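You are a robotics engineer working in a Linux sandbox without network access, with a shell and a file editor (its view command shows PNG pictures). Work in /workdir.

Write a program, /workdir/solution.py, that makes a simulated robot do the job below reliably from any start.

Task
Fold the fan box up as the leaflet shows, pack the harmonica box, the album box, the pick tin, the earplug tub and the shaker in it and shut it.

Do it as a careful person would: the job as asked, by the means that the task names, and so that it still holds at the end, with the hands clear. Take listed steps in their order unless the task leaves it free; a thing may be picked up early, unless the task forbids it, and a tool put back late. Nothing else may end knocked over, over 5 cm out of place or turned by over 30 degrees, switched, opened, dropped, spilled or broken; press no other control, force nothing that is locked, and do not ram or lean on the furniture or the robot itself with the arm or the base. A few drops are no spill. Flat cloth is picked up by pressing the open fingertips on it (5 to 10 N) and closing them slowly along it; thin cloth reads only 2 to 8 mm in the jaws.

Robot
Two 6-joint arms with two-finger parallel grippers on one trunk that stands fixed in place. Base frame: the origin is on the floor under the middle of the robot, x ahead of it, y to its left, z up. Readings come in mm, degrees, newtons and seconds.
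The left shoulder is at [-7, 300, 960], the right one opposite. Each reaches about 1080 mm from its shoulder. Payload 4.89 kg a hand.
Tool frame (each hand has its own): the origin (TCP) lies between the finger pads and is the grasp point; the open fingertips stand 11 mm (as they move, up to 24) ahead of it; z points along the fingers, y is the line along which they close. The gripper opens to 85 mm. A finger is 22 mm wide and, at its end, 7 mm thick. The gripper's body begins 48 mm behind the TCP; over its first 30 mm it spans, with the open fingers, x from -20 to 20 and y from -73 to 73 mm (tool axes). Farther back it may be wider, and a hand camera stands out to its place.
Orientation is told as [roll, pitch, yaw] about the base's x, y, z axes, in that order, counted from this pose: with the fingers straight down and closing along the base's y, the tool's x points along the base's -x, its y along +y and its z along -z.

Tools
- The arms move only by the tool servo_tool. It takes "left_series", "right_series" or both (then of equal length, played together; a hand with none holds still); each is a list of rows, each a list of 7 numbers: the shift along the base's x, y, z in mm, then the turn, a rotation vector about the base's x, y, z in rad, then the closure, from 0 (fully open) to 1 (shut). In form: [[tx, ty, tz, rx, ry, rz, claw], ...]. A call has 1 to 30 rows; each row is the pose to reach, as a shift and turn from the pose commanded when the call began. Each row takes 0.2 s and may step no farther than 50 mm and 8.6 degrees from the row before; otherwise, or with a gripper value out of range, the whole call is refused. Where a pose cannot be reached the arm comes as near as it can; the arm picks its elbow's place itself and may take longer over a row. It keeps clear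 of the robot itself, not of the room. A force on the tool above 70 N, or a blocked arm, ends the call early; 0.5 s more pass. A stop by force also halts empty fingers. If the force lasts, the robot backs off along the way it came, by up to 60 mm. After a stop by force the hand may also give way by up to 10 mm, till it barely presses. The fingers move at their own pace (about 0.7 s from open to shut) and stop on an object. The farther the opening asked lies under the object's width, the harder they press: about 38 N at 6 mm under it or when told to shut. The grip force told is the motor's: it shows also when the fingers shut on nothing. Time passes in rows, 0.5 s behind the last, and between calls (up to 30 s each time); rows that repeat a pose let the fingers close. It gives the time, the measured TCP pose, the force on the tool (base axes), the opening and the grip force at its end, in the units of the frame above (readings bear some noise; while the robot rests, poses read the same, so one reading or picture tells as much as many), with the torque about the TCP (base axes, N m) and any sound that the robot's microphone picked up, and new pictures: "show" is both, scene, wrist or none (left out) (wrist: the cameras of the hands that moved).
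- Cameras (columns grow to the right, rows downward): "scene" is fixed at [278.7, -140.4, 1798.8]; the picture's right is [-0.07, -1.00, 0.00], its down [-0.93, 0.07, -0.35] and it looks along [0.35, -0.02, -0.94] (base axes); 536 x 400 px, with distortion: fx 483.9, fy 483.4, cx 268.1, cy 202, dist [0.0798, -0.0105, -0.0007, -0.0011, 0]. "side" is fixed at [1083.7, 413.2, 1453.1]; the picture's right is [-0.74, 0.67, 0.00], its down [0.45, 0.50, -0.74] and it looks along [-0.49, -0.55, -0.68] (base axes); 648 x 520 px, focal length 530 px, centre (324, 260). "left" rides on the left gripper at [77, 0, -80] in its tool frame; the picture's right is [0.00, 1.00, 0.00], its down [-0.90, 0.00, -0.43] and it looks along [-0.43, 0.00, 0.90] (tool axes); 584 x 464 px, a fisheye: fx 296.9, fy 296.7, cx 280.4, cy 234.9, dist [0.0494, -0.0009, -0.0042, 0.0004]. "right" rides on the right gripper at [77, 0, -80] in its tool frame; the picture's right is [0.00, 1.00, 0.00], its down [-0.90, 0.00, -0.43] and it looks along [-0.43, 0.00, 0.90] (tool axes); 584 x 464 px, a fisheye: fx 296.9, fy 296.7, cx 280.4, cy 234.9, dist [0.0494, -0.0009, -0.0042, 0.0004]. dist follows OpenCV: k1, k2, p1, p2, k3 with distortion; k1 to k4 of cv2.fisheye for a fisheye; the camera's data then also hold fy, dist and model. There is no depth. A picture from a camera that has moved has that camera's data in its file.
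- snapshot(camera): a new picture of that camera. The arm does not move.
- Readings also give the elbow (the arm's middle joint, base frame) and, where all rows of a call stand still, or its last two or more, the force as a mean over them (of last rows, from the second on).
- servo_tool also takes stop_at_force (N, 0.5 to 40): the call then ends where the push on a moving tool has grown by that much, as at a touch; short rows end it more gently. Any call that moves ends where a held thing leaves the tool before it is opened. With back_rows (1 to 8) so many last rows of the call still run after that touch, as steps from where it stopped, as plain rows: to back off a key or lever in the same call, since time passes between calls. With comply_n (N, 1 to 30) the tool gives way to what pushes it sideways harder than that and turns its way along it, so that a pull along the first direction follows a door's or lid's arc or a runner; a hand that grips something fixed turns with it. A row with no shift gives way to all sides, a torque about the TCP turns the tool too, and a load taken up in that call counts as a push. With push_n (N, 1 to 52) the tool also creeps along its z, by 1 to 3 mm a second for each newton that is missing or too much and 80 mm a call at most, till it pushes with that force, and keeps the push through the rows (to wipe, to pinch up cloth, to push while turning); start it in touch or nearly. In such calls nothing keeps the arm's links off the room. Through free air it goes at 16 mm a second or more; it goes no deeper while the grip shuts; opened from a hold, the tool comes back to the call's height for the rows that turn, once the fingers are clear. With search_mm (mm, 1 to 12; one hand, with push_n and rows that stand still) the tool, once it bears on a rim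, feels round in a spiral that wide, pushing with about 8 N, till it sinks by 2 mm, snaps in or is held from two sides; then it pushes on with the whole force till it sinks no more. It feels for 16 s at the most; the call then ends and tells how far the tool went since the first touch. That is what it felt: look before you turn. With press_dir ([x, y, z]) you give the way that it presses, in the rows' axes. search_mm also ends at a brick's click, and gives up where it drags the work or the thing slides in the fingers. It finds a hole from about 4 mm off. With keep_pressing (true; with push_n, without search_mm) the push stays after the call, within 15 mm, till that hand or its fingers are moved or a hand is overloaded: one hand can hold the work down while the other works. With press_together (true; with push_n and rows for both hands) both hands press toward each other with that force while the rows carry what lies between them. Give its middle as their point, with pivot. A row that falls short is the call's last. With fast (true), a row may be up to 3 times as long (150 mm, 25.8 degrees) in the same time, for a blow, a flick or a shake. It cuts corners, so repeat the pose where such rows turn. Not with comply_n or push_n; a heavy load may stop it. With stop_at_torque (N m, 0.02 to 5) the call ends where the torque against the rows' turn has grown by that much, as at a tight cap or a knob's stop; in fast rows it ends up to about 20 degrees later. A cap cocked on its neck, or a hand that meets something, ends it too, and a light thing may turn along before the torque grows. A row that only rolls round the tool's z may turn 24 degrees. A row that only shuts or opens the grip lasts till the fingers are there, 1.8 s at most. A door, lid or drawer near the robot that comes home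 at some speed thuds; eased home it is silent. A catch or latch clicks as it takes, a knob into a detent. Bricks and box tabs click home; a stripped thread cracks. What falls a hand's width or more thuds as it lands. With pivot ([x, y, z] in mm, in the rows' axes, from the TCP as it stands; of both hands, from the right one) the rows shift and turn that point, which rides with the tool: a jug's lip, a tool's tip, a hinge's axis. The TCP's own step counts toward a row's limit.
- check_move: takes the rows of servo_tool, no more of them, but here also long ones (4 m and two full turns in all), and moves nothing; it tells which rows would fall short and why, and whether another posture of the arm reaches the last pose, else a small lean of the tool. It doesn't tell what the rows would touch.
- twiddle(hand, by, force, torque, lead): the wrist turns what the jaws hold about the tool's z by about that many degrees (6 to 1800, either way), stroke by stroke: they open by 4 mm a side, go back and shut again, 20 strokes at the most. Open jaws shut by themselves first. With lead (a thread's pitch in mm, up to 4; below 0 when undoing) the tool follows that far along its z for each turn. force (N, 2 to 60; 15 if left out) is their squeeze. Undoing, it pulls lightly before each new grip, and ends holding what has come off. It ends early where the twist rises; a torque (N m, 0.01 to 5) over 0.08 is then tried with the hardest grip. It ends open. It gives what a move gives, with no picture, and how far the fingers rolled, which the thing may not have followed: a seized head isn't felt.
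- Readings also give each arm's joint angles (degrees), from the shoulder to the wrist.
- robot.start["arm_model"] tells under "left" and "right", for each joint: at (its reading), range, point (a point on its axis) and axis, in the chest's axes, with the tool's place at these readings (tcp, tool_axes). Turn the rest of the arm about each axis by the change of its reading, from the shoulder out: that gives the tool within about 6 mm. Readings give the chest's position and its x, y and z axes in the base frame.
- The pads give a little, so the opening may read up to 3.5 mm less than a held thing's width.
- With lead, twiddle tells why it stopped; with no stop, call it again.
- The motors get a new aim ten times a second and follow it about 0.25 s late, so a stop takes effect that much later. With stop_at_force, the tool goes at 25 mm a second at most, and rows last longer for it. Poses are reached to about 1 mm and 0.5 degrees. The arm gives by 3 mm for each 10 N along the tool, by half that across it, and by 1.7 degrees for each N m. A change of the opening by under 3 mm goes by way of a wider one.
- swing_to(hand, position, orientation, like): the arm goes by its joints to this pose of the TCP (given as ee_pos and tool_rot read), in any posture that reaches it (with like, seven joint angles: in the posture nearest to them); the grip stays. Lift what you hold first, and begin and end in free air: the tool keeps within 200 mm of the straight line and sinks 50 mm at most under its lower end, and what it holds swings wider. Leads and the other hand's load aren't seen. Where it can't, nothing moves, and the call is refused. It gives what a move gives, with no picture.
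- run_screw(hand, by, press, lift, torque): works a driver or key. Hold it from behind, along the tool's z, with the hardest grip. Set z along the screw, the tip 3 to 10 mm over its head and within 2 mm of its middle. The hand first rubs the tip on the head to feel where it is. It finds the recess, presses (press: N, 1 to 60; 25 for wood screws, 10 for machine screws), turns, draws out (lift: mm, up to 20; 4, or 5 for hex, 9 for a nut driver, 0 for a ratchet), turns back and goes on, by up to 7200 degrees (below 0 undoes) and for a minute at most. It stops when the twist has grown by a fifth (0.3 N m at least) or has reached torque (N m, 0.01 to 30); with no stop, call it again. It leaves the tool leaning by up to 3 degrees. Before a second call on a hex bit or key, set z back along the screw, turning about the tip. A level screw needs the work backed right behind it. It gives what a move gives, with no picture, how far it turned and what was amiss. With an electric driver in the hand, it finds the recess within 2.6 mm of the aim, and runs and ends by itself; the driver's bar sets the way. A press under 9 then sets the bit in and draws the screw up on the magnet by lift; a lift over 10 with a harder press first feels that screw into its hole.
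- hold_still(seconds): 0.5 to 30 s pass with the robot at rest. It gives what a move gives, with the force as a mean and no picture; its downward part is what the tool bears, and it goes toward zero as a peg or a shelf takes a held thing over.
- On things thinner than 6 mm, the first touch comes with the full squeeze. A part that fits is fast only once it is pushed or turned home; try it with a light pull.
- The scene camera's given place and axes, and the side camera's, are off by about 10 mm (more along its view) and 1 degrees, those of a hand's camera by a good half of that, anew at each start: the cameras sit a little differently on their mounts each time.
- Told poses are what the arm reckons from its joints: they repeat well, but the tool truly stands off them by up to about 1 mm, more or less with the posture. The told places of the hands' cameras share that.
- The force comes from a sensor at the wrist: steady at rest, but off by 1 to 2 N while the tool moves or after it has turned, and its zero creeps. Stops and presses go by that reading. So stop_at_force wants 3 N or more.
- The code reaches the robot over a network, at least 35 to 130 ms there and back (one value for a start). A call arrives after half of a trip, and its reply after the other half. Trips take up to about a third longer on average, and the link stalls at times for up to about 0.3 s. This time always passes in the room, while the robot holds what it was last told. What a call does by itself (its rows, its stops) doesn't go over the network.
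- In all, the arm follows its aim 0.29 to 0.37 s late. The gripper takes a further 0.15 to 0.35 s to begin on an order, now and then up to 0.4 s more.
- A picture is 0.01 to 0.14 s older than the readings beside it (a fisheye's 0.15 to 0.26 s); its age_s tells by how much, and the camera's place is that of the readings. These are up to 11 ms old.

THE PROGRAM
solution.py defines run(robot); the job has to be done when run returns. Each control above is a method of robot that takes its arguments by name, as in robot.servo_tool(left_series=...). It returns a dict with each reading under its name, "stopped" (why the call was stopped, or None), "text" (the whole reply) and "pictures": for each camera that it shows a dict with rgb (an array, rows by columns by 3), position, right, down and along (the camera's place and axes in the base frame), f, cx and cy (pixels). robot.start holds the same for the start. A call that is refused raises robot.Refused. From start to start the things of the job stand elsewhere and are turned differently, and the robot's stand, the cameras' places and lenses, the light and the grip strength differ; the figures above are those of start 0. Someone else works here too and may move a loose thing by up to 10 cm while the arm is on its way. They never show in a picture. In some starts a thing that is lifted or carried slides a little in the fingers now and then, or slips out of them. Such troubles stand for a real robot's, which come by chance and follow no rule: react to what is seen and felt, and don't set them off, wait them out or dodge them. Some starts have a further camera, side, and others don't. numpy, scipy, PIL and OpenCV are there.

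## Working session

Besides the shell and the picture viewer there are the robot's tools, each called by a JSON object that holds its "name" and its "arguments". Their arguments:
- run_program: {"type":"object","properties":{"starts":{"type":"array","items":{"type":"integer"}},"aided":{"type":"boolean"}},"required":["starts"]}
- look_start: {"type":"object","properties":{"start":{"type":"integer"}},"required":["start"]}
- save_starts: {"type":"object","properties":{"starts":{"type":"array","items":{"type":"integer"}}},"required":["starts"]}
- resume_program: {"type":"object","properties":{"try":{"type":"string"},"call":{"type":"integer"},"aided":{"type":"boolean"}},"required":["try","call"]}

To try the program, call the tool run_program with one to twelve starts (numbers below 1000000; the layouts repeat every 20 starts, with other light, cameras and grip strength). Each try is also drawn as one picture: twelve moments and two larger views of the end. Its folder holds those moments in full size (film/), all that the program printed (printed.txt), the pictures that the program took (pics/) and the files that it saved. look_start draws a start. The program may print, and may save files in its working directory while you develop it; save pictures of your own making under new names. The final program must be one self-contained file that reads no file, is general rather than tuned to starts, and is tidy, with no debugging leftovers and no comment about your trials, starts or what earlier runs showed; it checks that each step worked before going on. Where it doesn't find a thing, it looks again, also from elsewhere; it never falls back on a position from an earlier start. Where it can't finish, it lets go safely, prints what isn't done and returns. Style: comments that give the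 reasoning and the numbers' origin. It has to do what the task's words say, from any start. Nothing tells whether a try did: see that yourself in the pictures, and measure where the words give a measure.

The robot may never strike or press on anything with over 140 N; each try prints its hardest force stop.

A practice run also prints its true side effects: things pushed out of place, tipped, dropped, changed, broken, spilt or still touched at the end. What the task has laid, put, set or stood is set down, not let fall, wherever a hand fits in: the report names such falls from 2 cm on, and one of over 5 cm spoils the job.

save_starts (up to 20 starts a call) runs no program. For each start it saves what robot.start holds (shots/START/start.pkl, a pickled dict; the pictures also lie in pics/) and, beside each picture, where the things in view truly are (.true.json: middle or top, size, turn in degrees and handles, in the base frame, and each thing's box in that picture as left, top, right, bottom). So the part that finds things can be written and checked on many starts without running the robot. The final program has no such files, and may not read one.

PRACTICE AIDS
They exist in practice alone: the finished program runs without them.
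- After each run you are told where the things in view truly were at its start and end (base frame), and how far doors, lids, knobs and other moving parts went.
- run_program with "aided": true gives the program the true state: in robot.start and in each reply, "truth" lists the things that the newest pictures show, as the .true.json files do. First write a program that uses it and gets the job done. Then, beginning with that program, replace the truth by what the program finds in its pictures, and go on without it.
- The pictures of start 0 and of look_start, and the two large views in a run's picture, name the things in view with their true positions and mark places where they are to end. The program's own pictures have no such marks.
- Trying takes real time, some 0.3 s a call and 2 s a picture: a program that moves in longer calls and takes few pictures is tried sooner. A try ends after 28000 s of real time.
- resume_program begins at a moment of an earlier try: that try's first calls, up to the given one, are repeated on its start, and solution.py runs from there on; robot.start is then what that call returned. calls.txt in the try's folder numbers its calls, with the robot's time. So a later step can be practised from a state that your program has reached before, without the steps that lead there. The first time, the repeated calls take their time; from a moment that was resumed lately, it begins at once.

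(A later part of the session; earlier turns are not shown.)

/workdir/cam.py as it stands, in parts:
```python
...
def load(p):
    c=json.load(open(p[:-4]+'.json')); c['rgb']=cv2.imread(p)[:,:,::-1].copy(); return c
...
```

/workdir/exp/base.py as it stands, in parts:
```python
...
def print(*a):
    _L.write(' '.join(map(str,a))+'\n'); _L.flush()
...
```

```bash
cd /workdir && cat src/7_pack.py src/8_shut.py src/9_run.py; cat dev.py
```

```text
# ------------------------------------------------------------------- packing

GRIP_HEIGHT = 4.5
RELEASE = 8.0  # the gap reads up to 3.5 mm too small, so this frees a thing by 2 mm a side
NUDGE = 4.0    # fingers that lack this much room only nudge a neighbour aside
OVER_BOX = Pose((20, -10, 130), tool())

Grip = namedtuple("Grip", "pose width along room")


def at_height(pose, height):
    return pose._replace(place=np.array([*pose.place[:2], height]))


def spot_in_box(bench, thing):
    """A thing's x, y and yaw in the box frame; half a turn makes no difference."""
    spot = np.linalg.inv(bench.arms.frame) @ bench.spots[thing]
    return spot[0, 3], spot[1, 3], (np.degrees(np.arctan2(spot[1, 0], spot[0, 0])) + 90) % 180 - 90


def in_box(x, y):
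    return abs(x) < SIDE_X and abs(y) < WALL_Y


def room_among_things(bench, thing, points, level=0):
    """How far these points of the box frame stay from the other things that rise over the level."""
    points = apply(bench.arms.frame, points)
    return min((clearance(points, spot, other) for other, spot in bench.spots.items()
                if other != thing and other.height > level), default=np.inf)


def ground_under(bench, thing):
    """The height of what a thing lies on: the table, the box's floor or another thing."""
    middle = bench.spots[thing][None, :3, 3]
    under = [other.height for other, spot in bench.spots.items()
             if other != thing and clearance(middle, spot, other) < 0]
    return CARD * in_box(*spot_in_box(bench, thing)[:2]) + max(under, default=0)


def room_for_thing(bench, thing, x, y, yaw):
    """How far a thing lying there stays from the others, and from where wings and flap go."""
    points = apply(level_frame(x, y, 0, yaw), np.vstack([footprint(thing), footprint(thing) / 2]))
    return min(room_among_things(bench, thing, points), np.min((80, 82) - np.abs(points[:, :2] - (0, 8))))


def room_for_hand(bench, thing, pose):
    """How far the fingertips stay from other things, and the knuckles from the walls.

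    The tips are 10 mm thick; at the walls' height the fingers stand out by 27.
    """
    hand, half = frame(pose.place, pose.axes), pose.gap / 2
    tips = np.vstack([rectangle(FINGER, 5) + (0, sign * (half + 5), 0) for sign in (-1, 1)])
    x, y, _ = apply(hand, rectangle(16, half + 27) - (0, 0, 44)).T
    if abs(pose.place[0]) < SIDE_X and pose.place[1] > -WALL_Y:
        # The back is still open between the ears, which end 37 mm from the middle.
        walls = np.min([SIDE_X - 2 - abs(x), y + WALL_Y - 8, np.maximum(37 - abs(x), EAR_Y - 2 - y)])
    else:
        walls = np.min(np.maximum(abs(x) - SIDE_X, -y - WALL_Y)) - 2
    return min(walls, room_among_things(bench, thing, apply(hand, tips), pose.place[2]))


def plan_grip(bench, thing):
    """The grip that best keeps the fingers off other things and the box's walls.

    Where there is room it goes upright across the middle, with 10 mm of play a
    side. The camera is turned toward the robot or the box, where the air is free.
    """
    x, y, yaw = spot_in_box(bench, thing)
    ground = ground_under(bench, thing)
    leans = span(10 if y > -WALL_Y - 70 else 0, 10)
    ways = [(yaw, thing.width, thing.length), (yaw + 90, thing.length, thing.width)]
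    if is_round(thing):
        ways = [(angle, thing.width, 0) for angle in range(0, 180, 15)]
    options = []
    for angle, width, length in ways:
        angle = (angle + 115) % 180 - 115
        plays = [play for play in (10, 6, 4) if width + 2 * play <= OPEN]
        for along, play, *lean in grid(span(0.2 * length, 6), plays, leans, leans):
            pose = bench.off_wall(Pose((*(x, y) + polar(along, angle), ground), tool(angle, lean), width + 2 * play))
            dip = np.abs(pose.axes[2, :2]) @ (FINGER, pose.gap / 2 + 7)  # of a leaning hand's lowest corner
            room = room_for_hand(bench, thing, pose)
            merit = min(room, 3) + 0.25 * play - 0.08 * abs(along) - 0.005 * abs(angle) - 0.08 * width - 0.6 * dip
            pose = at_height(pose, ground + max(GRIP_HEIGHT, dip + 1.5))
            options.append((merit, Grip(pose, width, along, room)))
    return max(options, key=lambda option: option[0])[1]


def plan_place(bench, thing, hand):
    """The thing's own place or, if another has fallen there, the nearest free one.

    The hand's pose is told from the thing's middle.
    """
    def lack(place):
        return max(0, 4 - room_for_thing(bench, thing, *place, 0),
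                   -NUDGE - room_for_hand(bench, thing, hand._replace(place=hand.place + (*place, 0))))

    if not lack(thing.place):
        return thing.place
    return min(grid(span(60, 5), span(70, 5)), key=lambda place: lack(place) + np.hypot(*place - thing.place) / 20)


def pick_up(bench, thing):
    """Take a thing; give the grip if it is in the fingers, else None.

    It may have been moved, so the hand only goes down where it has just seen it.
    """
    arms = bench.arms
    for attempt in range(2 * TRIES):
        hover = at_height(plan_grip(bench, thing).pose, 90)
        arms.go(RIGHT, arms.raised(RIGHT, 90), hover, rest=2)
        view = arms.view(RIGHT)
        if not (thing in bench.note_things(view, THINGS) or attempt and bench.note_things(view, [thing], True)):
            bench.seek([thing])
        grip = plan_grip(bench, thing)
        if np.linalg.norm(grip.pose.place[:2] - hover.place[:2]) < 15:
            break
    x, y, _ = grip.pose.place
    if grip.room < 0 and not in_box(x, y) and in_box(x, y + 50):
        # It has fallen close before the front wall: the box makes way.
        slide_box(bench, RIGHT, Pose((0, DOUBLE_WALL_Y, 38), tool()), OVER_BOX, bench.state["x"], bench.state["y"] + 40)
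        return None
    arms.go(RIGHT, at_height(grip.pose, 90), at_height(grip.pose, 60), rest=0)
    # An early touch may be on something that the thing lies on or leans against.
    if not arms.go(RIGHT, grip.pose, step=5, stop_at_force=5):
        arms.go(RIGHT, arms.aim(RIGHT, (0, 0, 3)))
    # The tips are kept in place up to the thing's width. 8 mm under its thinnest
    # side gives the full squeeze, however it lies.
    closed = arms.to_tcp(arms.aim(RIGHT)._replace(gap=grip.width))._replace(gap=thing.height - 8)
    arms.go(RIGHT, arms.to_tip(closed), rest=4)
    if arms.holds(RIGHT) and arms.measured(RIGHT).gap < grip.width + 5:
        return grip
    arms.grip(RIGHT, grip.pose.gap)
    return None


def set_down(arms, height):
    """Lower what the right hand holds till it rests and let go; tell if it was held till then."""
    arms.go(RIGHT, at_height(arms.aim(RIGHT), height), step=4, stop_at_force=4, carrying=True)
    held = arms.holds(RIGHT)
    arms.grip(RIGHT, min(arms.measured(RIGHT).gap + RELEASE, OPEN))
    arms.go(RIGHT, arms.raised(RIGHT, 90), step=20, rest=0)
    return held


def carry_in(bench, thing, grip):
    """Carry the thing in; give the place where it was set down, or None if it slipped.

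    It is kept 13 mm over the other things and the wall. One that isn't held
    across its width may have been caught by an edge, and hang down from it.
    """
    arms = bench.arms
    start = arms.aim(RIGHT)
    yaw = -90 * (grip.width > thing.width)
    # The thing stays level if the hand keeps its lean about the closing line.
    axes = tool(yaw) @ turn("y", np.degrees(np.arcsin(start.axes[2, 0])))
    offset = np.append(polar(grip.along, yaw), 0)
    place = plan_place(bench, thing, Pose(offset, axes, grip.width + RELEASE))
    hang = start.place[2] if abs(arms.measured(RIGHT).gap - thing.width) < 5 else thing.width
    gate, low, high = -WALL_Y - 20 - thing.length / 2, 36 + hang, 64 + hang
    over = Pose(offset + (*place, high), axes, start.gap)
    way = [at_height(start, high)]
    if start.place[1] < gate:
        # In by the wall's middle: fingers could not get it out of a corner again.
        way = [at_height(start, low), *(over._replace(place=(0, gate, z)) for z in (low, high))]
    if not (arms.go(RIGHT, *way, over, step=25, rest=2, carrying=True) and arms.holds(RIGHT)):
        return None
    bench.track(arms.view(RIGHT))
    if arms.go(RIGHT, over, rest=0, carrying=True) and set_down(arms, CARD + 2):
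        return place
    return None


def is_packed(bench, thing, place, tries):
    """A thing that has fallen or lies off its place is picked up again.

    It stays anywhere in the box if it is less in the way than the fingers would
    be, or if they have tried enough; even on edge it fits under the lid.
    """
    x, y, yaw = spot_in_box(bench, thing)
    if place is not None and np.hypot(x - place[0], y - place[1]) < 12 and (is_round(thing) or abs(yaw) < 12):
        return True
    return in_box(x, y) and (
        tries > TRIES or plan_grip(bench, thing).room < min(-NUDGE, room_for_thing(bench, thing, x, y, yaw)))


def pack(bench):
    """Put the things in one by one, and look into the box after each."""
    arms, tries, places = bench.arms, dict.fromkeys(THINGS, 0), dict.fromkeys(THINGS)
    current = THINGS[0]
    while True:
        view = bench.look(RIGHT, arms.raised(RIGHT, 90), OVER_BOX)
        seen = bench.note_things(view, THINGS)
        seen += bench.note_things(view, [thing for thing in THINGS if tries[thing] and thing not in seen], True)
        waiting = [thing for thing in THINGS
                   if thing not in seen or not is_packed(bench, thing, places[thing], tries[thing])]
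        if not waiting:
            return
        # One that has fallen goes first, as it may lie on another.
        if current not in waiting:
            current = waiting[0]
        if tries[current] > 2 * TRIES:
            raise Trouble(f"the {current.name} does not get into the box")
        tries[current] += 1
        grip = pick_up(bench, current)
        if grip:
            places[current] = carry_in(bench, current, grip)

# ------------------------------------------------------------------ shutting

def lid_point(wall, lid, along):
    """A point on the middle line of the lid's outside, so far from its crease."""
    return apply(PANELS["back wall"].fold(wall) @ PANELS["lid"].fold(lid), (0, LID_Y + along, 0))


def behind_lid(wall, lid, along, lean):
    """The shut left hand, with its side against the lid."""
    axes = tool(-90, (0, lean))
    return Pose(lid_point(wall, lid, along) + axes[:, 0] * FINGER, axes)


def astride(lid, back=0, up=0):
    """The open left hand with one fingertip behind the back wall, one on the lid.

    The first is a fence, 4 mm off the wall and 15 mm under the lid's crease. So
    the hand leans 10 degrees more than the lid slopes.
    """
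    axes = tool(lean=(0, 100 - lid))
    return Pose((0, WALL_Y + 5.5 + back, 35 + up) - axes[:, 1] * OPEN / 2, axes, OPEN)


def shoehorn(y, height=61, lean=15):
    """The right fingers' sides as a slope that ends at y, just over the front wall."""
    axes = tool(90, (0, -lean))
    return Pose((0, y, height) + axes[:, 0] * FINGER, axes, 40)


def swing_lid_over(bench):
    """Push the lid from behind till it leans over the box, which the right hand holds."""
    arms = bench.arms
    handle = Pose((0, DOUBLE_WALL_Y, 28), tool(), 30)
    below = max(bench.state["back wall"] - 22, 12)
    entry = behind_lid(below, 0, 215, 45)
    arms.move({RIGHT: [at_height(handle, 90)], LEFT: [entry._replace(place=(0, 400, 200))]}, rest=2)
    bench.look(RIGHT)
    arms.move({RIGHT: [at_height(handle, 70), handle], LEFT: [arms.aim(LEFT), entry]})
    if arms.grip(RIGHT, 0) < 6:
        raise Trouble("the front wall is not between the fingers")
    way = ((below, 0, 160, 45), (25, 0, 160, 45), (35, 0, 160, 45), (45, 2, 160, 45), (55, 3, 160, 45),
           (65, 6, 155, 40), (75, 8, 150, 35), (85, 10, 145, 30), (90, 15, 140, 25), (90, 22, 135, 20))
    arms.go(LEFT, *(behind_lid(*place) for place in way), step=15, rest=2)
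    arms.grip(RIGHT, handle.gap)
    arms.go(RIGHT, at_height(handle, 62), Pose((0, -150, 75), tool(), 30), shoehorn(-130, 30, 35), rest=0)
    # Out of the lid's way, the right hand still keeps the box from sliding off.
    arms.go(RIGHT, shoehorn(-WALL_Y - 2, 30, 35), step=8)
    arms.go(LEFT, behind_lid(90, 35, 120, 20), behind_lid(90, 48, 100, 25),
            Pose(lid_point(90, 52, 90), tool(lean=(0, 30))), astride(70, 8, 16), astride(72, 3, 1), astride(73),
            step=10)
    arms.go(RIGHT, shoehorn(-150, 30, 35), shoehorn(-150), rest=0)


def tuck_flap(bench):
    """Lead the flap in behind the front wall and press the lid; tell if it is home."""
    arms = bench.arms
    arms.go(LEFT, astride(73))
    # Both hands give way, which leaves the flap's edge 10 mm inside the wall.
    arms.go(RIGHT, shoehorn(-120), shoehorn(-74), step=6, rest=2)
    arms.go(LEFT, *map(astride, (76, 79, 82, 85)), rest=2)
    arms.go(RIGHT, shoehorn(-150), step=15)
    arms.go(LEFT, *map(astride, (88, 91, 93)), rest=2)
    hand = arms.measured(LEFT)
    return (hand.place - hand.axes[:, 1] * OPEN / 2)[2] < lid_point(90, 86, 80)[2]


def shut(bench):
    """Leaflet, step 8."""
    arms = bench.arms
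    swing_lid_over(bench)
    if not any(tuck_flap(bench) for _ in range(TRIES)):
        raise Trouble("the lid does not go home")
    arms.wait(10)  # for the creases to set
    arms.go(LEFT, astride(90, 5, 5), astride(90, 10, 70), step=15, rest=0)
    bench.state.update(dict.fromkeys(["back wall", "lid", "flap", ("wing", NEAR), ("wing", FAR)], 90))
    arms.move({LEFT: [Pose((-60, 220, 170), tool(), OPEN)], RIGHT: [Pose((0, -170, 110), tool())]})
    arms.wait(3)
    if bench.angle(bench.look(RIGHT), "lid", 30, 96) < 84:
        raise Trouble("the lid does not stay shut")


# ------------------------------------------------------------------- the job

STEPS = (
    ("find the flat box", Bench.survey),
    ("fold the sides up", fold_sides),
    ("fold the ears in", fold_ears),
    ("fold the front wall up and roll it over", roll_front_wall),
    ("fold the wings and the flap up", fold_wings_and_flap),
    ("fold the back wall up", raise_back_wall),
    ("pack the five things", pack),
    ("shut the lid", shut),
)


def let_go(arms):
    """Set down what is held, ease the fingers and lift both hands clear."""
    if arms.holds(RIGHT) and arms.aim(RIGHT).gap > 0:
        set_down(arms, GRIP_HEIGHT)
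    eased = {hand: arms.measured(hand) for hand in HANDS}
    eased = {hand: pose._replace(gap=min(pose.gap + 15, OPEN)) for hand, pose in eased.items()}
    arms.move({hand: [pose] for hand, pose in eased.items()}, rest=4)
    arms.move({hand: [arms.raised(hand, 290)] for hand in HANDS}, step=15)  # over an upright lid


def run(robot):
    bench = Bench(robot)
    for number, (_, step) in enumerate(STEPS):
        try:
            step(bench)
        except (Trouble, robot.Refused) as trouble:
            print(f"Stopped: {trouble}. Not done: {'; '.join(name for name, _ in STEPS[number:])}.")
            try:
                let_go(bench.arms)
            except (Trouble, robot.Refused) as further:
                print(f"The hands may not be clear: {further}.")
            return
    print("The fan box is folded, packed and shut.")


# ======== development wrapper (never part of the final program)
import pickle as _pk, time as _time, traceback as _tb
np.set_printoptions(precision=1, suppress=True, linewidth=200)
_L = open('log.txt', 'w')
def _log(*a):
    _L.write(' '.join(map(str, a)) + '\n'); _L.flush()
_SH = {'left side':'LS','right side':'RS','left front ear':'LFE','right front ear':'RFE','left back ear':'LBE','right back ear':'RBE','front wall':'FW','wall top':'WT','inner wall':'IW','back wall':'BW','lid':'LID','left lid wing':'LW','right lid wing':'RW','lid flap':'FL'}
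class _Spy:
    def __init__(s, robot):
        s.r = robot; s.Refused = robot.Refused; s.start = robot.start; s.n = 0; s.rec = []; s.T = {}; s.keep('start', robot.start)
    def keep(s, name, o):
        s.cur = {t['name']: t for t in o.get('truth') or []}; s.T.update(s.cur); s.o = o
        s.rec.append(dict(n=s.n, call=name, cams=list(o.get('pictures') or {}), **{k: v for k, v in o.items() if k not in ('pictures', 'arm_model')}))
        ex = [l for l in o['text'].split('\n') if not l.startswith(('time_s', 'left_', 'right_', 'chest', 'left joints', 'right joints'))]
        if ex and name not in ('start', 'snapshot'): _log('   !', s.n, ex)
    def __getattr__(s, name):
        def call(**k):
            o = getattr(s.r, name)(**k); s.n += 1; s.keep(name, o); return o
        return call
def _ang():
    b = _S.cur.get('fan box')
    return ' '.join(f"{v}={_S.cur['fan box '+n]['now']:.0f}" for n, v in _SH.items() if 'fan box '+n in _S.cur and abs(_S.cur['fan box '+n]['now']) > 0.5) + (f" box{[int(x) for x in b['centre']]} {b['yaw']:.0f}" if b else '')
def _true_pose(T):
    M = {'left side':(-91.5,0),'right side':(91.5,0),'front wall':(0,-96.6),'back wall':(0,96.6)}
    if abs(T.get('fan box back wall', {'now':9})['now']) < 1:
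        M['lid'] = (0,144.6)
        if abs(T.get('fan box lid', {'now':9})['now']) < 1: M.update({'lid flap':(0,327.6),'left lid wing':(-86.7,236.2),'right lid wing':(86.7,236.2)})
    A = []; B = []
    if 'fan box' in T: A = [(0,0)]; B = [T['fan box']['centre'][:2]]
    for n, m in M.items():
        if 'fan box '+n in T: A.append(m); B.append(T['fan box '+n]['pivot'][:2])
    if len(A) < 2: return np.full(4, np.nan)
    A = np.array(A)@[1,1j]; B = np.array(B)@[1,1j]
    a = np.angle(np.sum((B-B.mean())*np.conj(A-A.mean()))); o = B.mean()-A.mean()*np.exp(1j*a)
    return np.array([o.real, o.imag, 740, np.degrees(a)])
def _tname(n):
    if isinstance(n, str): return 'fan box ' + {'flap': 'lid flap'}.get(n, n)
    return 'fan box ' + ('left ' if n[1] < 0 else 'right ') + ('side' if n[0] == 'side' else 'lid wing' if n[0] == 'wing' else 'front ear' if n[2] < 0 else 'back ear')
def _who():
    import sys
    f = sys._getframe(2)
    while f.f_code.co_name in ('go', 'grip', 'look'): f = f.f_back
    return f'{f.f_code.co_name}:{f.f_lineno}'
_VIEWS = []; _MARKS = {}; _OVERRIDE = False; _RESUME = None
_move = Arms.move
def _m(s, ways, *a, **k):
    try: return _move(s, ways, *a, **k)
    finally:
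        t = []
        for h in HANDS:
            m = s.measured(h); e = np.linalg.norm(m.place - s.aim(h).place); F = s.force(h)
            if h in ways or np.linalg.norm(F) > 8: t.append(f"{h[0].upper()}{m.place} g{m.gap:.0f} F{F}" + (f' SHORT{e:.0f}' if e > 4 + np.linalg.norm(F) / 1.8 else ''))
        _log(f"{_S.n} t={s.reply['time_s']:.0f} {_who()}", *t, '|', _ang())
Arms.move = _m
_view = Arms.view
def _v(s, hand):
    v = _view(s, hand); v.n = _S.n; return v
Arms.view = _v
_fit = fit_outline; _FITS = []
def fit_outline(*a, **k):
    f = _fit(*a, **k); _FITS.append(f); return f
_track = Bench.track
def _t(s, view):
    _VIEWS.append(('track', view.n, dict(s.state)))
    ok = _track(s, view)
    _log('   TRACK', view.n, _who(), ok, *[f'{f.count}/{f.share:.2f}' for f in _FITS[-2:]], 'err', [s.state[k] for k in PLACE_KEYS] - _true_pose(_S.cur)); return ok
Bench.track = _t
_angle = Bench.angle
def _a(s, view, name, *a):
    _VIEWS.append(('angle', view.n, dict(s.state), name, a))
    q = _angle(s, view, name, *a); t = _S.T.get(_tname(name), {}).get('now')
    bad = t is not None and abs(q - t) > 7
    _log('   ANGLE', view.n, name, q, 'true', t, 'WRONG' if bad else '')
    if bad and _OVERRIDE: q = s.state[name] = t
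    return q
Bench.angle = _a
_note = Bench.note_things
def _n(s, view, things, askew=False):
    if not things: return []
    _VIEWS.append(('things', view.n, dict(s.state), s.edge, s.end))
    seen = _note(s, view, things, askew); out = []
    for th in things:
        t = _S.cur.get(th.name); F = s.spots.get(th)
        if th in seen: out.append(th.name[:3] + (f"{F[:2,3]-t['centre'][:2]}" if t else f"@{F[:2,3]}"))
        elif t: out.append(th.name[:3] + '-')
    _log('   THINGS', view.n, _who(), 'ASKEW' * askew, *out); return seen
Bench.note_things = _n
def _wrap(name, step):
    def f(b):
        if _RESUME and not _MARKS:
            b.edge, b.end, st, sp, b.arms.aims, b.arms.clicks = _pk.loads(_RESUME[1]); b.adopt(st); b.spots = {t: sp[t.name] for t in THINGS if t.name in sp}
        _MARKS[step.__name__] = (_S.n, _pk.dumps((b.edge, b.end, b.state, {t.name: v for t, v in b.spots.items()}, {h: tuple(p) for h, p in b.arms.aims.items()}, b.arms.clicks)))
        b.arms.aims = {h: Pose(*p) for h, p in b.arms.aims.items()}
        _log('STEP', step.__name__, _S.n)
        try: step(b)
        except Exception as e: _log('TROUBLE', repr(e)); raise
    f.name = step.__name__
    return name, f
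STEPS = [_wrap(*s) for s in STEPS]
_run = run
def run(robot):
    global _S, STEPS
    if _RESUME: STEPS = STEPS[[f.name for _, f in STEPS].index(_RESUME[0]):]
    _S = _Spy(robot); t = _time.time()
    try: _run(_S)
    except Exception: _log(_tb.format_exc()); print(_tb.format_exc())
    finally:
        _pk.dump(_S.rec, open('rec.pkl', 'wb')); _pk.dump((_VIEWS, _MARKS), open('views.pkl', 'wb')); _log('real', _time.ctime(t), round(_time.time() - t))
```

```bash
cd /workdir && grep -h "lift_edge" runs/039_*/log.txt runs/042_*/log.txt | grep -v TRACK | grep -E ":(903|905|89[0-9]|90[0-9])" | awk '{print $3}' | sort | uniq -c; for r in runs/039_* runs/042_*; do echo $r; grep -E "^(2[2-5]) " $r/log.txt | cut -c1-200; done
```

```text
     72 lift_edge:892
     43 lift_edge:893
    115 lift_edge:894
     72 lift_edge:897
     43 lift_edge:898
     72 lift_edge:900
     43 lift_edge:903
     42 lift_edge:905
     42 lift_edge:908
runs/039_start41
22 t=32 lift_edge:887 L[-156.6    9.6    0.1] g0 F[ 0.2  0.2 -0.2] R[  9.5 -10.1   3.7] g0 F[-4.7 -2.  40.7] |  box[506, 14, 741] -12
23 t=34 lift_edge:892 L[-149.8    9.6    0.2] g0 F[-20.7   0.7   5.3] R[  9.6 -10.1   3.7] g0 F[ 4.4 -0.2 38.5] |  box[506, 14, 741] -12
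24 t=36 lift_edge:894 L[-135.5   10.8   32.2] g0 F[-25.5   4.6  14.9] R[ 11.3 -10.1   3.8] g0 F[10.7 -0.7 37.1] | LS=42 box[508, 14, 741] -12
25 t=39 lift_edge:897 L[-159.8   10.2   74.4] g0 F[ 0.3 -0.1 -0.7] R[ 11.3 -10.1   3.8] g0 F[ 1.3 -1.  39.3] | LS=16 box[508, 14, 741] -12
runs/039_start42
22 t=32 lift_edge:887 L[-156.5   10.5    0.2] g0 F[-0.   0.3 -0. ] R[ 10.3 -10.7   3.5] g0 F[-9.4 -1.6 42.3] |  box[559, -59, 741] -8
23 t=34 lift_edge:892 L[-149.9   10.2    0.3] g0 F[-21.1  -0.5   4. ] R[ 11.4 -10.2   3.4] g0 F[ 2.9 -0.7 39.1] |  box[560, -59, 741] -8
24 t=37 lift_edge:894 L[-135.2   11.    32.9] g0 F[-24.2   4.9  14.8] R[ 12.7 -10.7   3.6] g0 F[ 7.8 -0.6 37.6] | LS=43 box[562, -60, 741] -9
25 t=39 lift_edge:897 L[-159.6   10.5   74.4] g0 F[-0.2 -0.  -0.4] R[ 12.7 -10.7   3.5] g0 F[-3.8  0.3 40.7] | LS=17 box[562, -60, 741] -9
runs/039_start43
22 t=31 lift_edge:887 L[-156.6   10.     1.3] g0 F[ 0.2 -0.1  0.1] R[ 10.4 -10.    3.2] g0 F[-8.7 -1.5 41. ] |  box[577, 20, 741] 1
23 t=33 lift_edge:892 L[-148.5   10.6    0.7] g0 F[-20.2   0.9   6.1] R[ 11.7 -10.    3.1] g0 F[ 3.1 -1.1 37.4] |  box[578, 20, 741] 1
24 t=35 lift_edge:894 L[-134.3   11.1   32.6] g0 F[-23.2   4.8  12.9] R[ 13.2 -10.1   3.1] g0 F[ 8.  -0.9 35.8] | LS=42 box[580, 20, 741] 1
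25 t=37 lift_edge:897 L[-159.2   10.1   75.2] g0 F[ 0.7 -0.3 -0.7] R[ 13.2 -10.1   3.1] g0 F[-0.4 -1.5 38.5] | LS=16 box[580, 20, 741] 1
runs/039_start46
22 t=32 lift_edge:887 L[-156.8    9.6   -0.3] g0 F[-1.2  0.8 -1.2] R[10.4 -9.7  2.6] g0 F[-5.3 -2.6 43.1] |  box[569, -1, 741] -20
23 t=34 lift_edge:892 L[-149.8   10.2   -0.6] g0 F[-23.3   3.    5.2] R[10.9 -9.6  2.6] g0 F[ 3.4 -0.8 41.1] |  box[570, -1, 741] -20
24 t=36 lift_edge:894 L[-135.3   10.5   32.4] g0 F[-25.4   3.1  14.3] R[12.1 -9.6  2.9] g0 F[ 8.7  0.4 40.1] | LS=44 box[571, -2, 741] -20
25 t=39 lift_edge:897 L[-159.3   10.    74. ] g0 F[-1.   0.6 -1.3] R[12.  -9.5  2.9] g0 F[-1.8 -1.8 41.9] | LS=18 box[571, -2, 741] -20
runs/039_start47
22 t=32 lift_edge:887 L[-156.7   10.     0.3] g0 F[-0.1  0.1  0.3] R[ 10.  -10.4   3.2] g0 F[-9.   2.5 41.2] |  box[634, -21, 741] 16
23 t=34 lift_edge:892 L[-149.4   10.2    0.1] g0 F[-21.1   2.3   3.4] R[ 11.1 -11.    3.2] g0 F[ 7.3  2.8 36.5] |  box[636, -21, 741] 16
24 t=37 lift_edge:894 L[-135.1   10.6   33.5] g0 F[-21.8   5.3  12.4] R[ 12.4 -11.1   3.3] g0 F[10.8  2.4 34.4] | LS=44 box[637, -21, 741] 15
25 t=39 lift_edge:897 L[-159.3   10.2   74.9] g0 F[-0.4  0.1 -0.2] R[ 12.4 -11.2   3.3] g0 F[-1.2  1.3 37.8] | LS=17 box[637, -21, 741] 15
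runs/039_start48
22 t=33 lift_edge:887 L[-156.4   10.1    0.6] g0 F[0.3 0.4 0.3] R[ 10.2 -10.1   2.9] g0 F[-10.3  -0.1  41.6] |  box[615, 41, 741] 15
23 t=35 lift_edge:892 L[-149.1    9.9    0.3] g0 F[-17.7   1.8   2.9] R[ 10.3 -10.2   3.1] g0 F[ 1.5  0.4 38.4] |  box[615, 41, 741] 15
24 t=38 lift_edge:894 L[-134.6   10.5   32.3] g0 F[-23.8   4.8  12.5] R[ 12.4 -10.7   3. ] g0 F[ 8.9  1.3 36.1] | LS=42 box[617, 41, 741] 14
25 t=40 lift_edge:897 L[-159.2   10.5   74.9] g0 F[-0.4  0.8 -1.4] R[ 12.4 -10.6   3. ] g0 F[-1.5 -0.  40.1] | LS=16 box[617, 41, 741] 14
runs/039_start50
22 t=32 lift_edge:887 L[-156.4   10.5   -0.1] g0 F[0.5 0.  0.7] R[ 10.7 -10.3   2.7] g0 F[-8.9 -2.6 40.6] |  box[635, 2, 741] 1
23 t=34 lift_edge:892 L[-148.9   10.4   -0.4] g0 F[-19.4   0.7   4.5] R[ 11.5 -10.4   2.8] g0 F[ 3.5 -0.2 37.6] |  box[635, 2, 741] 1
24 t=37 lift_edge:894 L[-134.3   10.7   31.9] g0 F[-22.9   5.5  14.6] R[ 13.  -10.6   2.9] g0 F[ 9.2 -1.6 35.4] | LS=43 box[637, 1, 741] 0
25 t=39 lift_edge:897 L[-159.3   10.3   73.4] g0 F[ 0.6 -0.2  0.7] R[ 13.1 -10.5   2.8] g0 F[-4.1 -1.7 38.3] | LS=17 box[637, 1, 741] 0
runs/039_start53
22 t=32 lift_edge:887 L[-156.5   10.4    0.9] g0 F[-0.2  0.1  1.1] R[  9.  -10.1   3.5] g0 F[-4.8 -2.6 39.5] |  box[545, -38, 741] -21
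23 t=34 lift_edge:892 L[-149.9   10.8    0.7] g0 F[-24.    1.7   6. ] R[ 10.8 -10.    3.6] g0 F[ 7.8 -1.4 36. ] |  box[547, -39, 741] -21
24 t=36 lift_edge:894 L[-135.3   10.7   34.9] g0 F[-23.9   4.5  16.8] R[ 11.2 -10.2   3.5] g0 F[10.2 -1.3 35.1] | LS=46 box[548, -39, 741] -21
25 t=38 lift_edge:897 L[-159.1   10.2   74.6] g0 F[-0.8  0.2  0.5] R[ 11.3 -10.1   3.6] g0 F[ 0.5 -1.  37.9] | LS=18 box[548, -39, 741] -21
runs/039_start56
22 t=32 lift_edge:887 L[-156.    10.2    0.1] g0 F[-0.1 -0.4  0.8] R[ 10.7 -10.6   3.6] g0 F[-10.1  -4.3  40.7] |  box[783, 56, 741] 14
23 t=34 lift_edge:892 L[-148.7    9.9   -0.7] g0 F[-20.    2.1   5.7] R[ 12.1 -10.9   3.5] g0 F[ 5.5 -4.2 36.8] |  box[785, 56, 741] 14
24 t=36 lift_edge:894 L[-133.9   10.3   32.3] g0 F[-21.9   5.8  13.4] R[ 13.8 -11.1   3.5] g0 F[11.4 -3.9 34.6] | LS=43 box[786, 56, 741] 13
25 t=39 lift_edge:897 L[-158.6   10.1   73.8] g0 F[-0.3  0.2  0.2] R[ 13.7 -11.1   3.5] g0 F[-0.3 -4.7 38.3] | LS=17 box[786, 56, 741] 13
runs/039_start57
22 t=32 lift_edge:887 L[-156.7   10.2   -0.4] g0 F[-0.4 -1.1 -0.2] R[  9.5 -10.1   2.1] g0 F[-4.1 -8.5 36.1] |  box[800, 47, 741] -29
23 t=34 lift_edge:892 L[-149.1   11.2   -0.5] g0 F[-23.9   1.4   5.2] R[ 11.1 -10.1   2.2] g0 F[ 8.2 -6.3 33.9] |  box[802, 46, 741] -29
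24 t=37 lift_edge:894 L[-133.6   11.6   33.8] g0 F[-20.3   2.   11.8] R[ 12.6 -10.    2.2] g0 F[10.5 -5.1 33.6] | LS=46 box[803, 45, 741] -29
25 t=39 lift_edge:897 L[-159.9   10.2   73.5] g0 F[-0.4 -1.3 -1.3] R[ 12.5 -10.    2.1] g0 F[ 2.6 -7.5 35.2] | LS=19 box[803, 45, 741] -29
runs/039_start58
22 t=33 lift_edge:887 L[-156.5    9.9   -0.8] g0 F[-0.3 -0.2  0.2] R[ 9.9 -9.1  2.9] g0 F[-10.1   1.2  40.8] |  box[557, -6, 741] -3
23 t=35 lift_edge:892 L[-149.4   10.3   -1. ] g0 F[-20.2   1.3   5.2] R[11.3 -9.3  3. ] g0 F[ 1.8  2.9 37.5] |  box[558, -6, 741] -3
24 t=38 lift_edge:894 L[-135.    10.9   31.4] g0 F[-22.9   4.1  13.4] R[13.3 -9.4  2.9] g0 F[ 7.9  2.9 36.2] | LS=43 box[560, -7, 741] -3
25 t=40 lift_edge:897 L[-159.    10.    73.5] g0 F[ 0.3  0.8 -0.2] R[13.2 -9.4  2.9] g0 F[ 0.1  1.8 38.2] | LS=17 box[560, -7, 741] -3
runs/039_start59
22 t=31 lift_edge:887 L[-156.4    9.9    1. ] g0 F[-0.  -0.3  0.3] R[  9.9 -10.4   4.1] g0 F[-9.7 -2.5 42.8] |  box[567, 29, 741] -2
23 t=33 lift_edge:892 L[-149.2   10.2    1. ] g0 F[-19.6   1.1   5.5] R[ 10.8 -10.5   4. ] g0 F[ 0.5 -1.2 39.8] |  box[568, 29, 741] -2
24 t=36 lift_edge:894 L[-134.5   11.    33.2] g0 F[-23.9   4.5  14. ] R[ 12.8 -10.6   4.1] g0 F[ 7.6  0.  38. ] | LS=42 box[570, 29, 741] -3
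25 t=38 lift_edge:897 L[-159.3    9.7   75.5] g0 F[ 0.1 -0.3 -0.2] R[ 12.8 -10.6   4.1] g0 F[-1.7 -1.4 40.8] | LS=17 box[570, 29, 741] -3
runs/042_start34
22 t=32 lift_edge:898 L[-156.3    9.7   -0.4] g0 F[ 0.6 -0.6 -0.1] R[ 9.9 -9.2  2.5] g0 F[-7.3 -4.9 39.5] |  box[669, 19, 741] -16
23 t=34 lift_edge:903 L[-149.9   10.4   -0.1] g0 F[-23.2   1.6   6.2] R[11.2 -9.5  2.4] g0 F[ 6.3 -2.  36.4] |  box[670, 19, 741] -17
24 t=37 lift_edge:905 L[-135.5   10.6   33.6] g0 F[-23.7   3.5  15.3] R[11.8 -9.3  2.6] g0 F[ 9.2 -1.8 35.5] | LS=45 box[671, 19, 741] -17
25 t=39 lift_edge:908 L[-159.     9.9   74.1] g0 F[ 0.6 -0.  -1.2] R[12.  -9.3  2.6] g0 F[-2.2 -3.5 37.9] | LS=18 box[671, 19, 741] -17
runs/042_start507
22 t=32 lift_edge:898 L[-156.2    9.5   -1. ] g0 F[ 1.  -0.4  0.7] R[10.8 -9.8  3.3] g0 F[-9.3  2.7 37.4] |  box[634, -21, 741] 16
23 t=34 lift_edge:903 L[-148.6   10.3   -1.2] g0 F[-18.5   1.5   3.5] R[ 12.3 -10.1   3.5] g0 F[ 2.9  3.2 33.6] |  box[636, -21, 741] 16
24 t=36 lift_edge:905 L[-133.9   10.4   31.9] g0 F[-19.7   5.3  11.9] R[ 13.8 -10.5   3.5] g0 F[ 7.9  2.8 31.9] | LS=44 box[637, -21, 741] 15
25 t=38 lift_edge:908 L[-159.5    9.7   73.2] g0 F[ 0.8 -0.1  0. ] R[ 13.7 -10.5   3.4] g0 F[-1.5  1.6 35.3] | LS=17 box[637, -21, 741] 15
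runs/042_start512
22 t=34 lift_edge:898 L[-155.9   10.2    0.1] g0 F[ 0.   0.8 -0.5] R[10.1 -9.6  3.3] g0 F[-9.7 -3.6 37.8] |  box[790, -48, 741] -8
23 t=36 lift_edge:903 L[-149.4    9.8   -0.2] g0 F[-22.3   2.7   4.5] R[11.6 -9.7  3.5] g0 F[ 5.2  0.  34.5] |  box[791, -48, 741] -8
24 t=39 lift_edge:905 L[-133.5    9.9   33.8] g0 F[-21.3   5.5  13.4] R[ 13.1 -10.1   3.3] g0 F[10.2  0.8 32.6] | LS=46 box[792, -49, 741] -9
25 t=41 lift_edge:908 L[-158.6   10.6   74.2] g0 F[ 0.9  0.3 -0.6] R[ 13.  -10.1   3.3] g0 F[-2.8 -2.9 35.4] | LS=19 box[792, -49, 741] -9
runs/042_start514
22 t=33 lift_edge:898 L[-156.1   10.3    0.1] g0 F[ 0.5 -0.3  0.4] R[ 10.6 -10.2   3.5] g0 F[-7.8 -1.6 36.2] |  box[669, 19, 741] -16
23 t=35 lift_edge:903 L[-149.1   10.2    0.2] g0 F[-21.5   3.1   5.4] R[ 11.5 -10.5   3.7] g0 F[ 3.   1.5 35.9] |  box[670, 19, 741] -17
24 t=37 lift_edge:905 L[-134.7   10.5   33.2] g0 F[-22.7   3.1  14.4] R[ 13.  -10.7   3.6] g0 F[ 6.3  1.9 35. ] | LS=44 box[671, 19, 741] -17
25 t=40 lift_edge:908 L[-158.8   10.    74.5] g0 F[ 0.  -0.4  0.2] R[ 13.  -10.7   3.6] g0 F[-1.1 -1.6 36.7] | LS=17 box[671, 19, 741] -17
runs/042_start519
22 t=33 lift_edge:898 L[-156.1   10.     1.1] g0 F[ 0.6 -0.4  0.4] R[10.5 -9.9  4.3] g0 F[-8.9 -2.1 42.8] |  box[567, 29, 741] -2
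23 t=35 lift_edge:903 L[-149.1   10.4    1.1] g0 F[-18.1   1.3   4.6] R[ 11.1 -10.1   4.3] g0 F[-0.   0.3 39.4] |  box[567, 29, 741] -2
24 t=38 lift_edge:905 L[-134.3   10.7   33.2] g0 F[-24.9   4.4  14.9] R[ 13.2 -10.5   4.1] g0 F[ 8.7 -0.7 37.5] | LS=42 box[569, 29, 741] -3
25 t=40 lift_edge:908 L[-159.7   10.3   75.3] g0 F[ 0.6  0.3 -0.7] R[ 13.3 -10.6   4.1] g0 F[-0.5 -2.2 40.9] | LS=17 box[569, 29, 741] -3
runs/042_start524
22 t=32 lift_edge:898 L[-156.7   10.5    0.9] g0 F[ 0.6 -0.3  0.3] R[ 10.6 -10.5   4.2] g0 F[-8.7 -2.  43.8] |  box[551, 7, 741] -2
23 t=34 lift_edge:903 L[-148.7   10.7    0.5] g0 F[-20.5   0.3   5.4] R[ 11.3 -10.5   4. ] g0 F[ 2.9 -0.7 41.2] |  box[552, 7, 741] -2
24 t=37 lift_edge:905 L[-134.4   11.1   33.3] g0 F[-22.4   4.1  12.8] R[ 12.8 -10.6   4.2] g0 F[ 7.6 -1.5 40.2] | LS=43 box[553, 7, 741] -3
25 t=39 lift_edge:908 L[-158.9   10.5   74.9] g0 F[ 0.1  0.  -0.5] R[ 12.7 -10.6   4.3] g0 F[-0.2 -0.3 41.6] | LS=17 box[553, 7, 741] -3
runs/042_start529
22 t=35 lift_edge:898 L[-156.7    9.9    0.6] g0 F[-0.4  0.1  0.3] R[ 10.1 -10.3   3.8] g0 F[-9.7 -1.3 41.1] |  box[541, -44, 741] -2
23 t=37 lift_edge:903 L[-149.6   10.3    0.1] g0 F[-22.2   0.7   5.2] R[ 11.3 -10.3   4. ] g0 F[ 4.1  1.6 36.9] |  box[542, -44, 741] -3
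24 t=39 lift_edge:905 L[-134.6   10.7   33.2] g0 F[-23.1   3.4  14.3] R[ 12.6 -10.4   3.8] g0 F[ 7.6  0.2 35.5] | LS=44 box[544, -44, 741] -3
25 t=42 lift_edge:908 L[-159.2    9.8   74.5] g0 F[ 0.7  0.6 -0.2] R[ 12.5 -10.4   3.8] g0 F[-2.1 -1.1 38.6] | LS=18 box[544, -44, 741] -3
runs/042_start532
22 t=33 lift_edge:898 L[-156.5    9.8    0.4] g0 F[0.3 0.  0.2] R[ 9.9 -9.6  3.3] g0 F[-8.9 -2.1 39.3] |  box[789, -48, 741] -8
23 t=34 lift_edge:903 L[-148.1   10.1   -0.6] g0 F[-17.1   2.    3.3] R[12.1 -9.8  5. ] g2 F[ 1.8 -3.3 38.8] |  box[793, -49, 741] -9
24 t=38 let_go:1456 L[-148.4   10.1   -0.6] g15 F[0.1 0.3 0.5] R[ 12.5 -10.3   4.6] g18 F[-0.3 -1.1  4.5] |  box[793, -49, 741] -9
25 t=43 let_go:1457 L[-148.7    9.8  290.6] g15 F[ 0.5 -0.4 -0.7] R[ 12.4  -9.7 287. ] g17 F[ 0.6  0.3 -0.7] |  box[793, -49, 741] -9
```

```bash
cd /workdir && python3 - <<'E'
import pickle,numpy as np
r=pickle.load(open('runs/042_start532/rec.pkl','rb'))
for o in r[14:25]:
    print(o['n'],o['call'],o['time_s'],o['right_ee_pos'],o['right_tool_rot'],o['right_finger_gap'],o['right_gripper_force'],o['right_contact_force'],o['right_joint angles'])
print(r[23]['text'])
r=pickle.load(open('runs/042_start512/rec.pkl','rb'))
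for o in r[21:26]:
    print(o['n'],o['call'],o['time_s'],o['right_ee_pos'],o['right_tool_rot'],o['right_finger_gap'],o['right_gripper_force'],o['right_contact_force'],o['right_joint angles'])
E
ls runs/042_start532; sed -n 20,26p runs/042_start532/calls.txt | cut -c1-600; grep -l "passed its limit" runs/*/log.txt
```

```text
calls.txt
film
film.png
log.txt
pics
printed.txt
rec.pkl
solution.py
views.pkl
20 28.6 s servo_tool
21 30.3 s servo_tool
22 32.8 s servo_tool
23 34.5 s servo_tool
24 37.8 s servo_tool
25 42.7 s servo_tool
runs/042_start532/log.txtTraceback (most recent call last):
  File "<stdin>", line 4, in <module>
KeyError: 'time_s'
```

```bash
cd /workdir && python3 - <<'E'
import pickle,numpy as np
for run,a,b in (('532',14,25),('512',14,27)):
  r=pickle.load(open(f'runs/042_start{run}/rec.pkl','rb'))
  for o in r[a:b]:
    if 'time_s' in o: print(o['n'],o['call'],o['time_s'],o['right_ee_pos'],o['right_tool_rot'],o['right_finger_gap'],o['right_gripper_force'],o['right_contact_force'],o['right_moment'],o['right_joint angles'])
  if run=='532': print(r[23]['text'])
E
```

```text
15 servo_tool 20.4 [795.6, -72.8, 774.5] [35.1, 0.1, -8.0] 0.0 21.0 [0.5, 0.1, 0.0] [0.05, 0.07, 0.07] [5.9, 53.3, 0.0, 77.8, 140.6, 56.1, 16.9]
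16 servo_tool 22.5 [795.6, -73.0, 763.3] [35.7, -0.1, -7.9] 0.0 21.2 [-7.1, -0.9, 27.6] [0.19, 0.26, 0.09] [5.8, 54.5, 0.0, 77.9, 142.2, 55.5, 16.7]
17 servo_tool 23.8 [795.7, -73.0, 763.2] [36.0, -0.2, -7.9] 0.0 21.0 [-10.9, -1.0, 39.3] [0.21, 0.33, 0.07] [5.7, 54.6, 0.0, 78.0, 142.4, 55.2, 16.6]
18 servo_tool 26.1 [795.8, -73.0, 763.2] [36.0, -0.2, -7.8] 0.0 21.0 [-10.4, -0.9, 39.7] [0.18, 0.33, 0.11] [5.7, 54.6, 0.0, 77.9, 142.3, 55.2, 16.6]
20 servo_tool 28.6 [795.9, -73.0, 763.2] [36.0, -0.3, -7.8] 0.0 21.0 [-10.0, -0.7, 39.8] [0.19, 0.33, 0.12] [5.7, 54.6, 0.0, 77.9, 142.3, 55.2, 16.5]
21 servo_tool 30.3 [796.0, -73.0, 763.2] [36.0, -0.3, -7.8] 0.0 21.7 [-9.4, -1.0, 39.2] [0.21, 0.34, 0.14] [5.7, 54.6, 0.0, 77.9, 142.3, 55.2, 16.5]
22 servo_tool 32.8 [796.1, -73.0, 763.2] [36.0, -0.3, -7.8] 0.0 20.9 [-8.9, -0.8, 39.1] [0.21, 0.33, 0.15] [5.7, 54.6, 0.0, 77.9, 142.3, 55.2, 16.5]
23 servo_tool 34.5 [798.0, -73.7, 764.9] [36.4, -0.8, -7.9] 2.3 0.0 [-1.8, 2.0, 5.9] [0.23, 0.12, 0.04] [5.6, 54.4, 0.0, 78.3, 143.2, 54.9, 16.5]
24 servo_tool 37.8 [798.3, -74.2, 764.6] [36.2, -0.8, -7.9] 17.9 0.1 [-0.4, -1.1, 4.5] [0.07, 0.14, 0.1] [5.6, 54.4, 0.0, 78.2, 143.1, 55.1, 16.5]
time_s: 34.5
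left_ee_pos: [644.7, -17.2, 763.9]
left_tool_rot: [0.1, 0.7, -8.3]
left_contact_force: [0.1, 0.0, -0.2]
left_mean force: [-16.68, 4.4, 3.28]
left_moment: [0.03, 0.01, -0.01]
left_finger_gap: 0.0
left_gripper_force: 23.2
left_joint angles: [26.2, 47.3, 0.0, 80.8, 127.3, 89.9, 17.9]
left_elbow: [336.9, 276.0, 1247.9]
right_ee_pos: [798.0, -73.7, 764.9]
right_tool_rot: [36.4, -0.8, -7.9]
right_contact_force: [-1.8, 2.0, 5.9]
right_mean force: [1.31, -3.48, 38.84]
right_moment: [0.23, 0.12, 0.04]
right_finger_gap: 2.3
right_gripper_force: 0.0
right_joint angles: [5.6, 54.4, 0.0, 78.3, 143.2, 54.9, 16.5]
right_elbow: [403.9, -380.0, 1207.0]
left joints allow a turn about the tool's z of: [190.0, -150.0]
right joints allow a turn about the tool's z of: [150.0, -190.0]
chest position: [-0.1, 0.1, 960.0]
chest axes: [[1.0, 0.0001, 0.0002], [-0.0001, 1.0, -0.0001], [-0.0002, 0.0001, 1.0]]
stops so far: 1, the hardest at 70 N
stopped in row 6 (right hand): the force on the tool passed its limit at 70 N (the readings are from after the stop); the commanded pose is now the measured one
15 servo_tool 21.3 [795.9, -73.0, 774.2] [35.1, 0.2, -8.2] 0.0 15.7 [-0.7, -0.2, -1.4] [0.16, -0.07, -0.04] [5.9, 53.4, 0.0, 77.8, 140.8, 56.1, 17.1]
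16 servo_tool 23.4 [796.1, -73.4, 763.6] [35.7, -0.1, -8.1] 0.0 16.5 [-7.6, -1.7, 25.8] [0.33, 0.18, 0.06] [5.7, 54.5, 0.0, 78.0, 142.2, 55.5, 16.9]
17 servo_tool 24.8 [796.1, -73.5, 763.5] [36.0, -0.2, -8.1] 0.0 15.9 [-11.8, -2.4, 37.3] [0.47, 0.17, 0.0] [5.7, 54.6, 0.0, 78.0, 142.4, 55.3, 16.8]
18 servo_tool 27.2 [796.2, -73.5, 763.5] [36.0, -0.2, -8.1] 0.0 16.1 [-11.2, -2.0, 37.9] [0.38, 0.21, 0.04] [5.7, 54.6, 0.0, 78.0, 142.4, 55.2, 16.8]
20 servo_tool 29.9 [796.3, -73.4, 763.5] [36.0, -0.2, -8.0] 0.0 15.6 [-10.8, -2.1, 38.3] [0.39, 0.21, 0.07] [5.7, 54.6, 0.0, 77.9, 142.4, 55.2, 16.7]
21 servo_tool 31.7 [796.4, -73.4, 763.5] [36.0, -0.2, -8.0] 0.0 16.5 [-10.0, -1.8, 37.6] [0.36, 0.22, 0.08] [5.7, 54.6, 0.0, 77.9, 142.4, 55.2, 16.7]
22 servo_tool 34.2 [796.5, -73.4, 763.5] [36.0, -0.2, -8.0] 0.0 16.1 [-9.6, -2.1, 37.6] [0.39, 0.23, 0.11] [5.7, 54.6, 0.0, 77.9, 142.4, 55.2, 16.7]
23 servo_tool 36.3 [797.6, -73.7, 763.7] [36.1, -1.0, -8.2] 0.0 15.9 [5.4, -0.9, 34.7] [0.35, -0.08, -0.03] [5.6, 54.6, 0.0, 78.3, 143.6, 55.3, 16.9]
24 servo_tool 38.9 [798.9, -74.3, 763.5] [36.1, -1.2, -8.3] 0.0 16.0 [10.2, -0.7, 32.6] [0.32, -0.14, -0.11] [5.6, 54.7, 0.0, 78.2, 143.9, 55.4, 17.0]
25 servo_tool 41.2 [799.1, -74.3, 763.5] [36.0, -0.6, -8.2] 0.0 16.5 [-3.2, -2.5, 35.4] [0.4, 0.05, -0.08] [5.6, 54.7, 0.0, 77.8, 142.9, 55.3, 16.9]
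26 servo_tool 43.6 [799.1, -74.3, 763.5] [36.0, -0.6, -8.2] 0.0 16.8 [-3.3, -2.5, 35.6] [0.42, 0.08, -0.03] [5.6, 54.7, 0.0, 77.8, 142.8, 55.3, 16.9]
```

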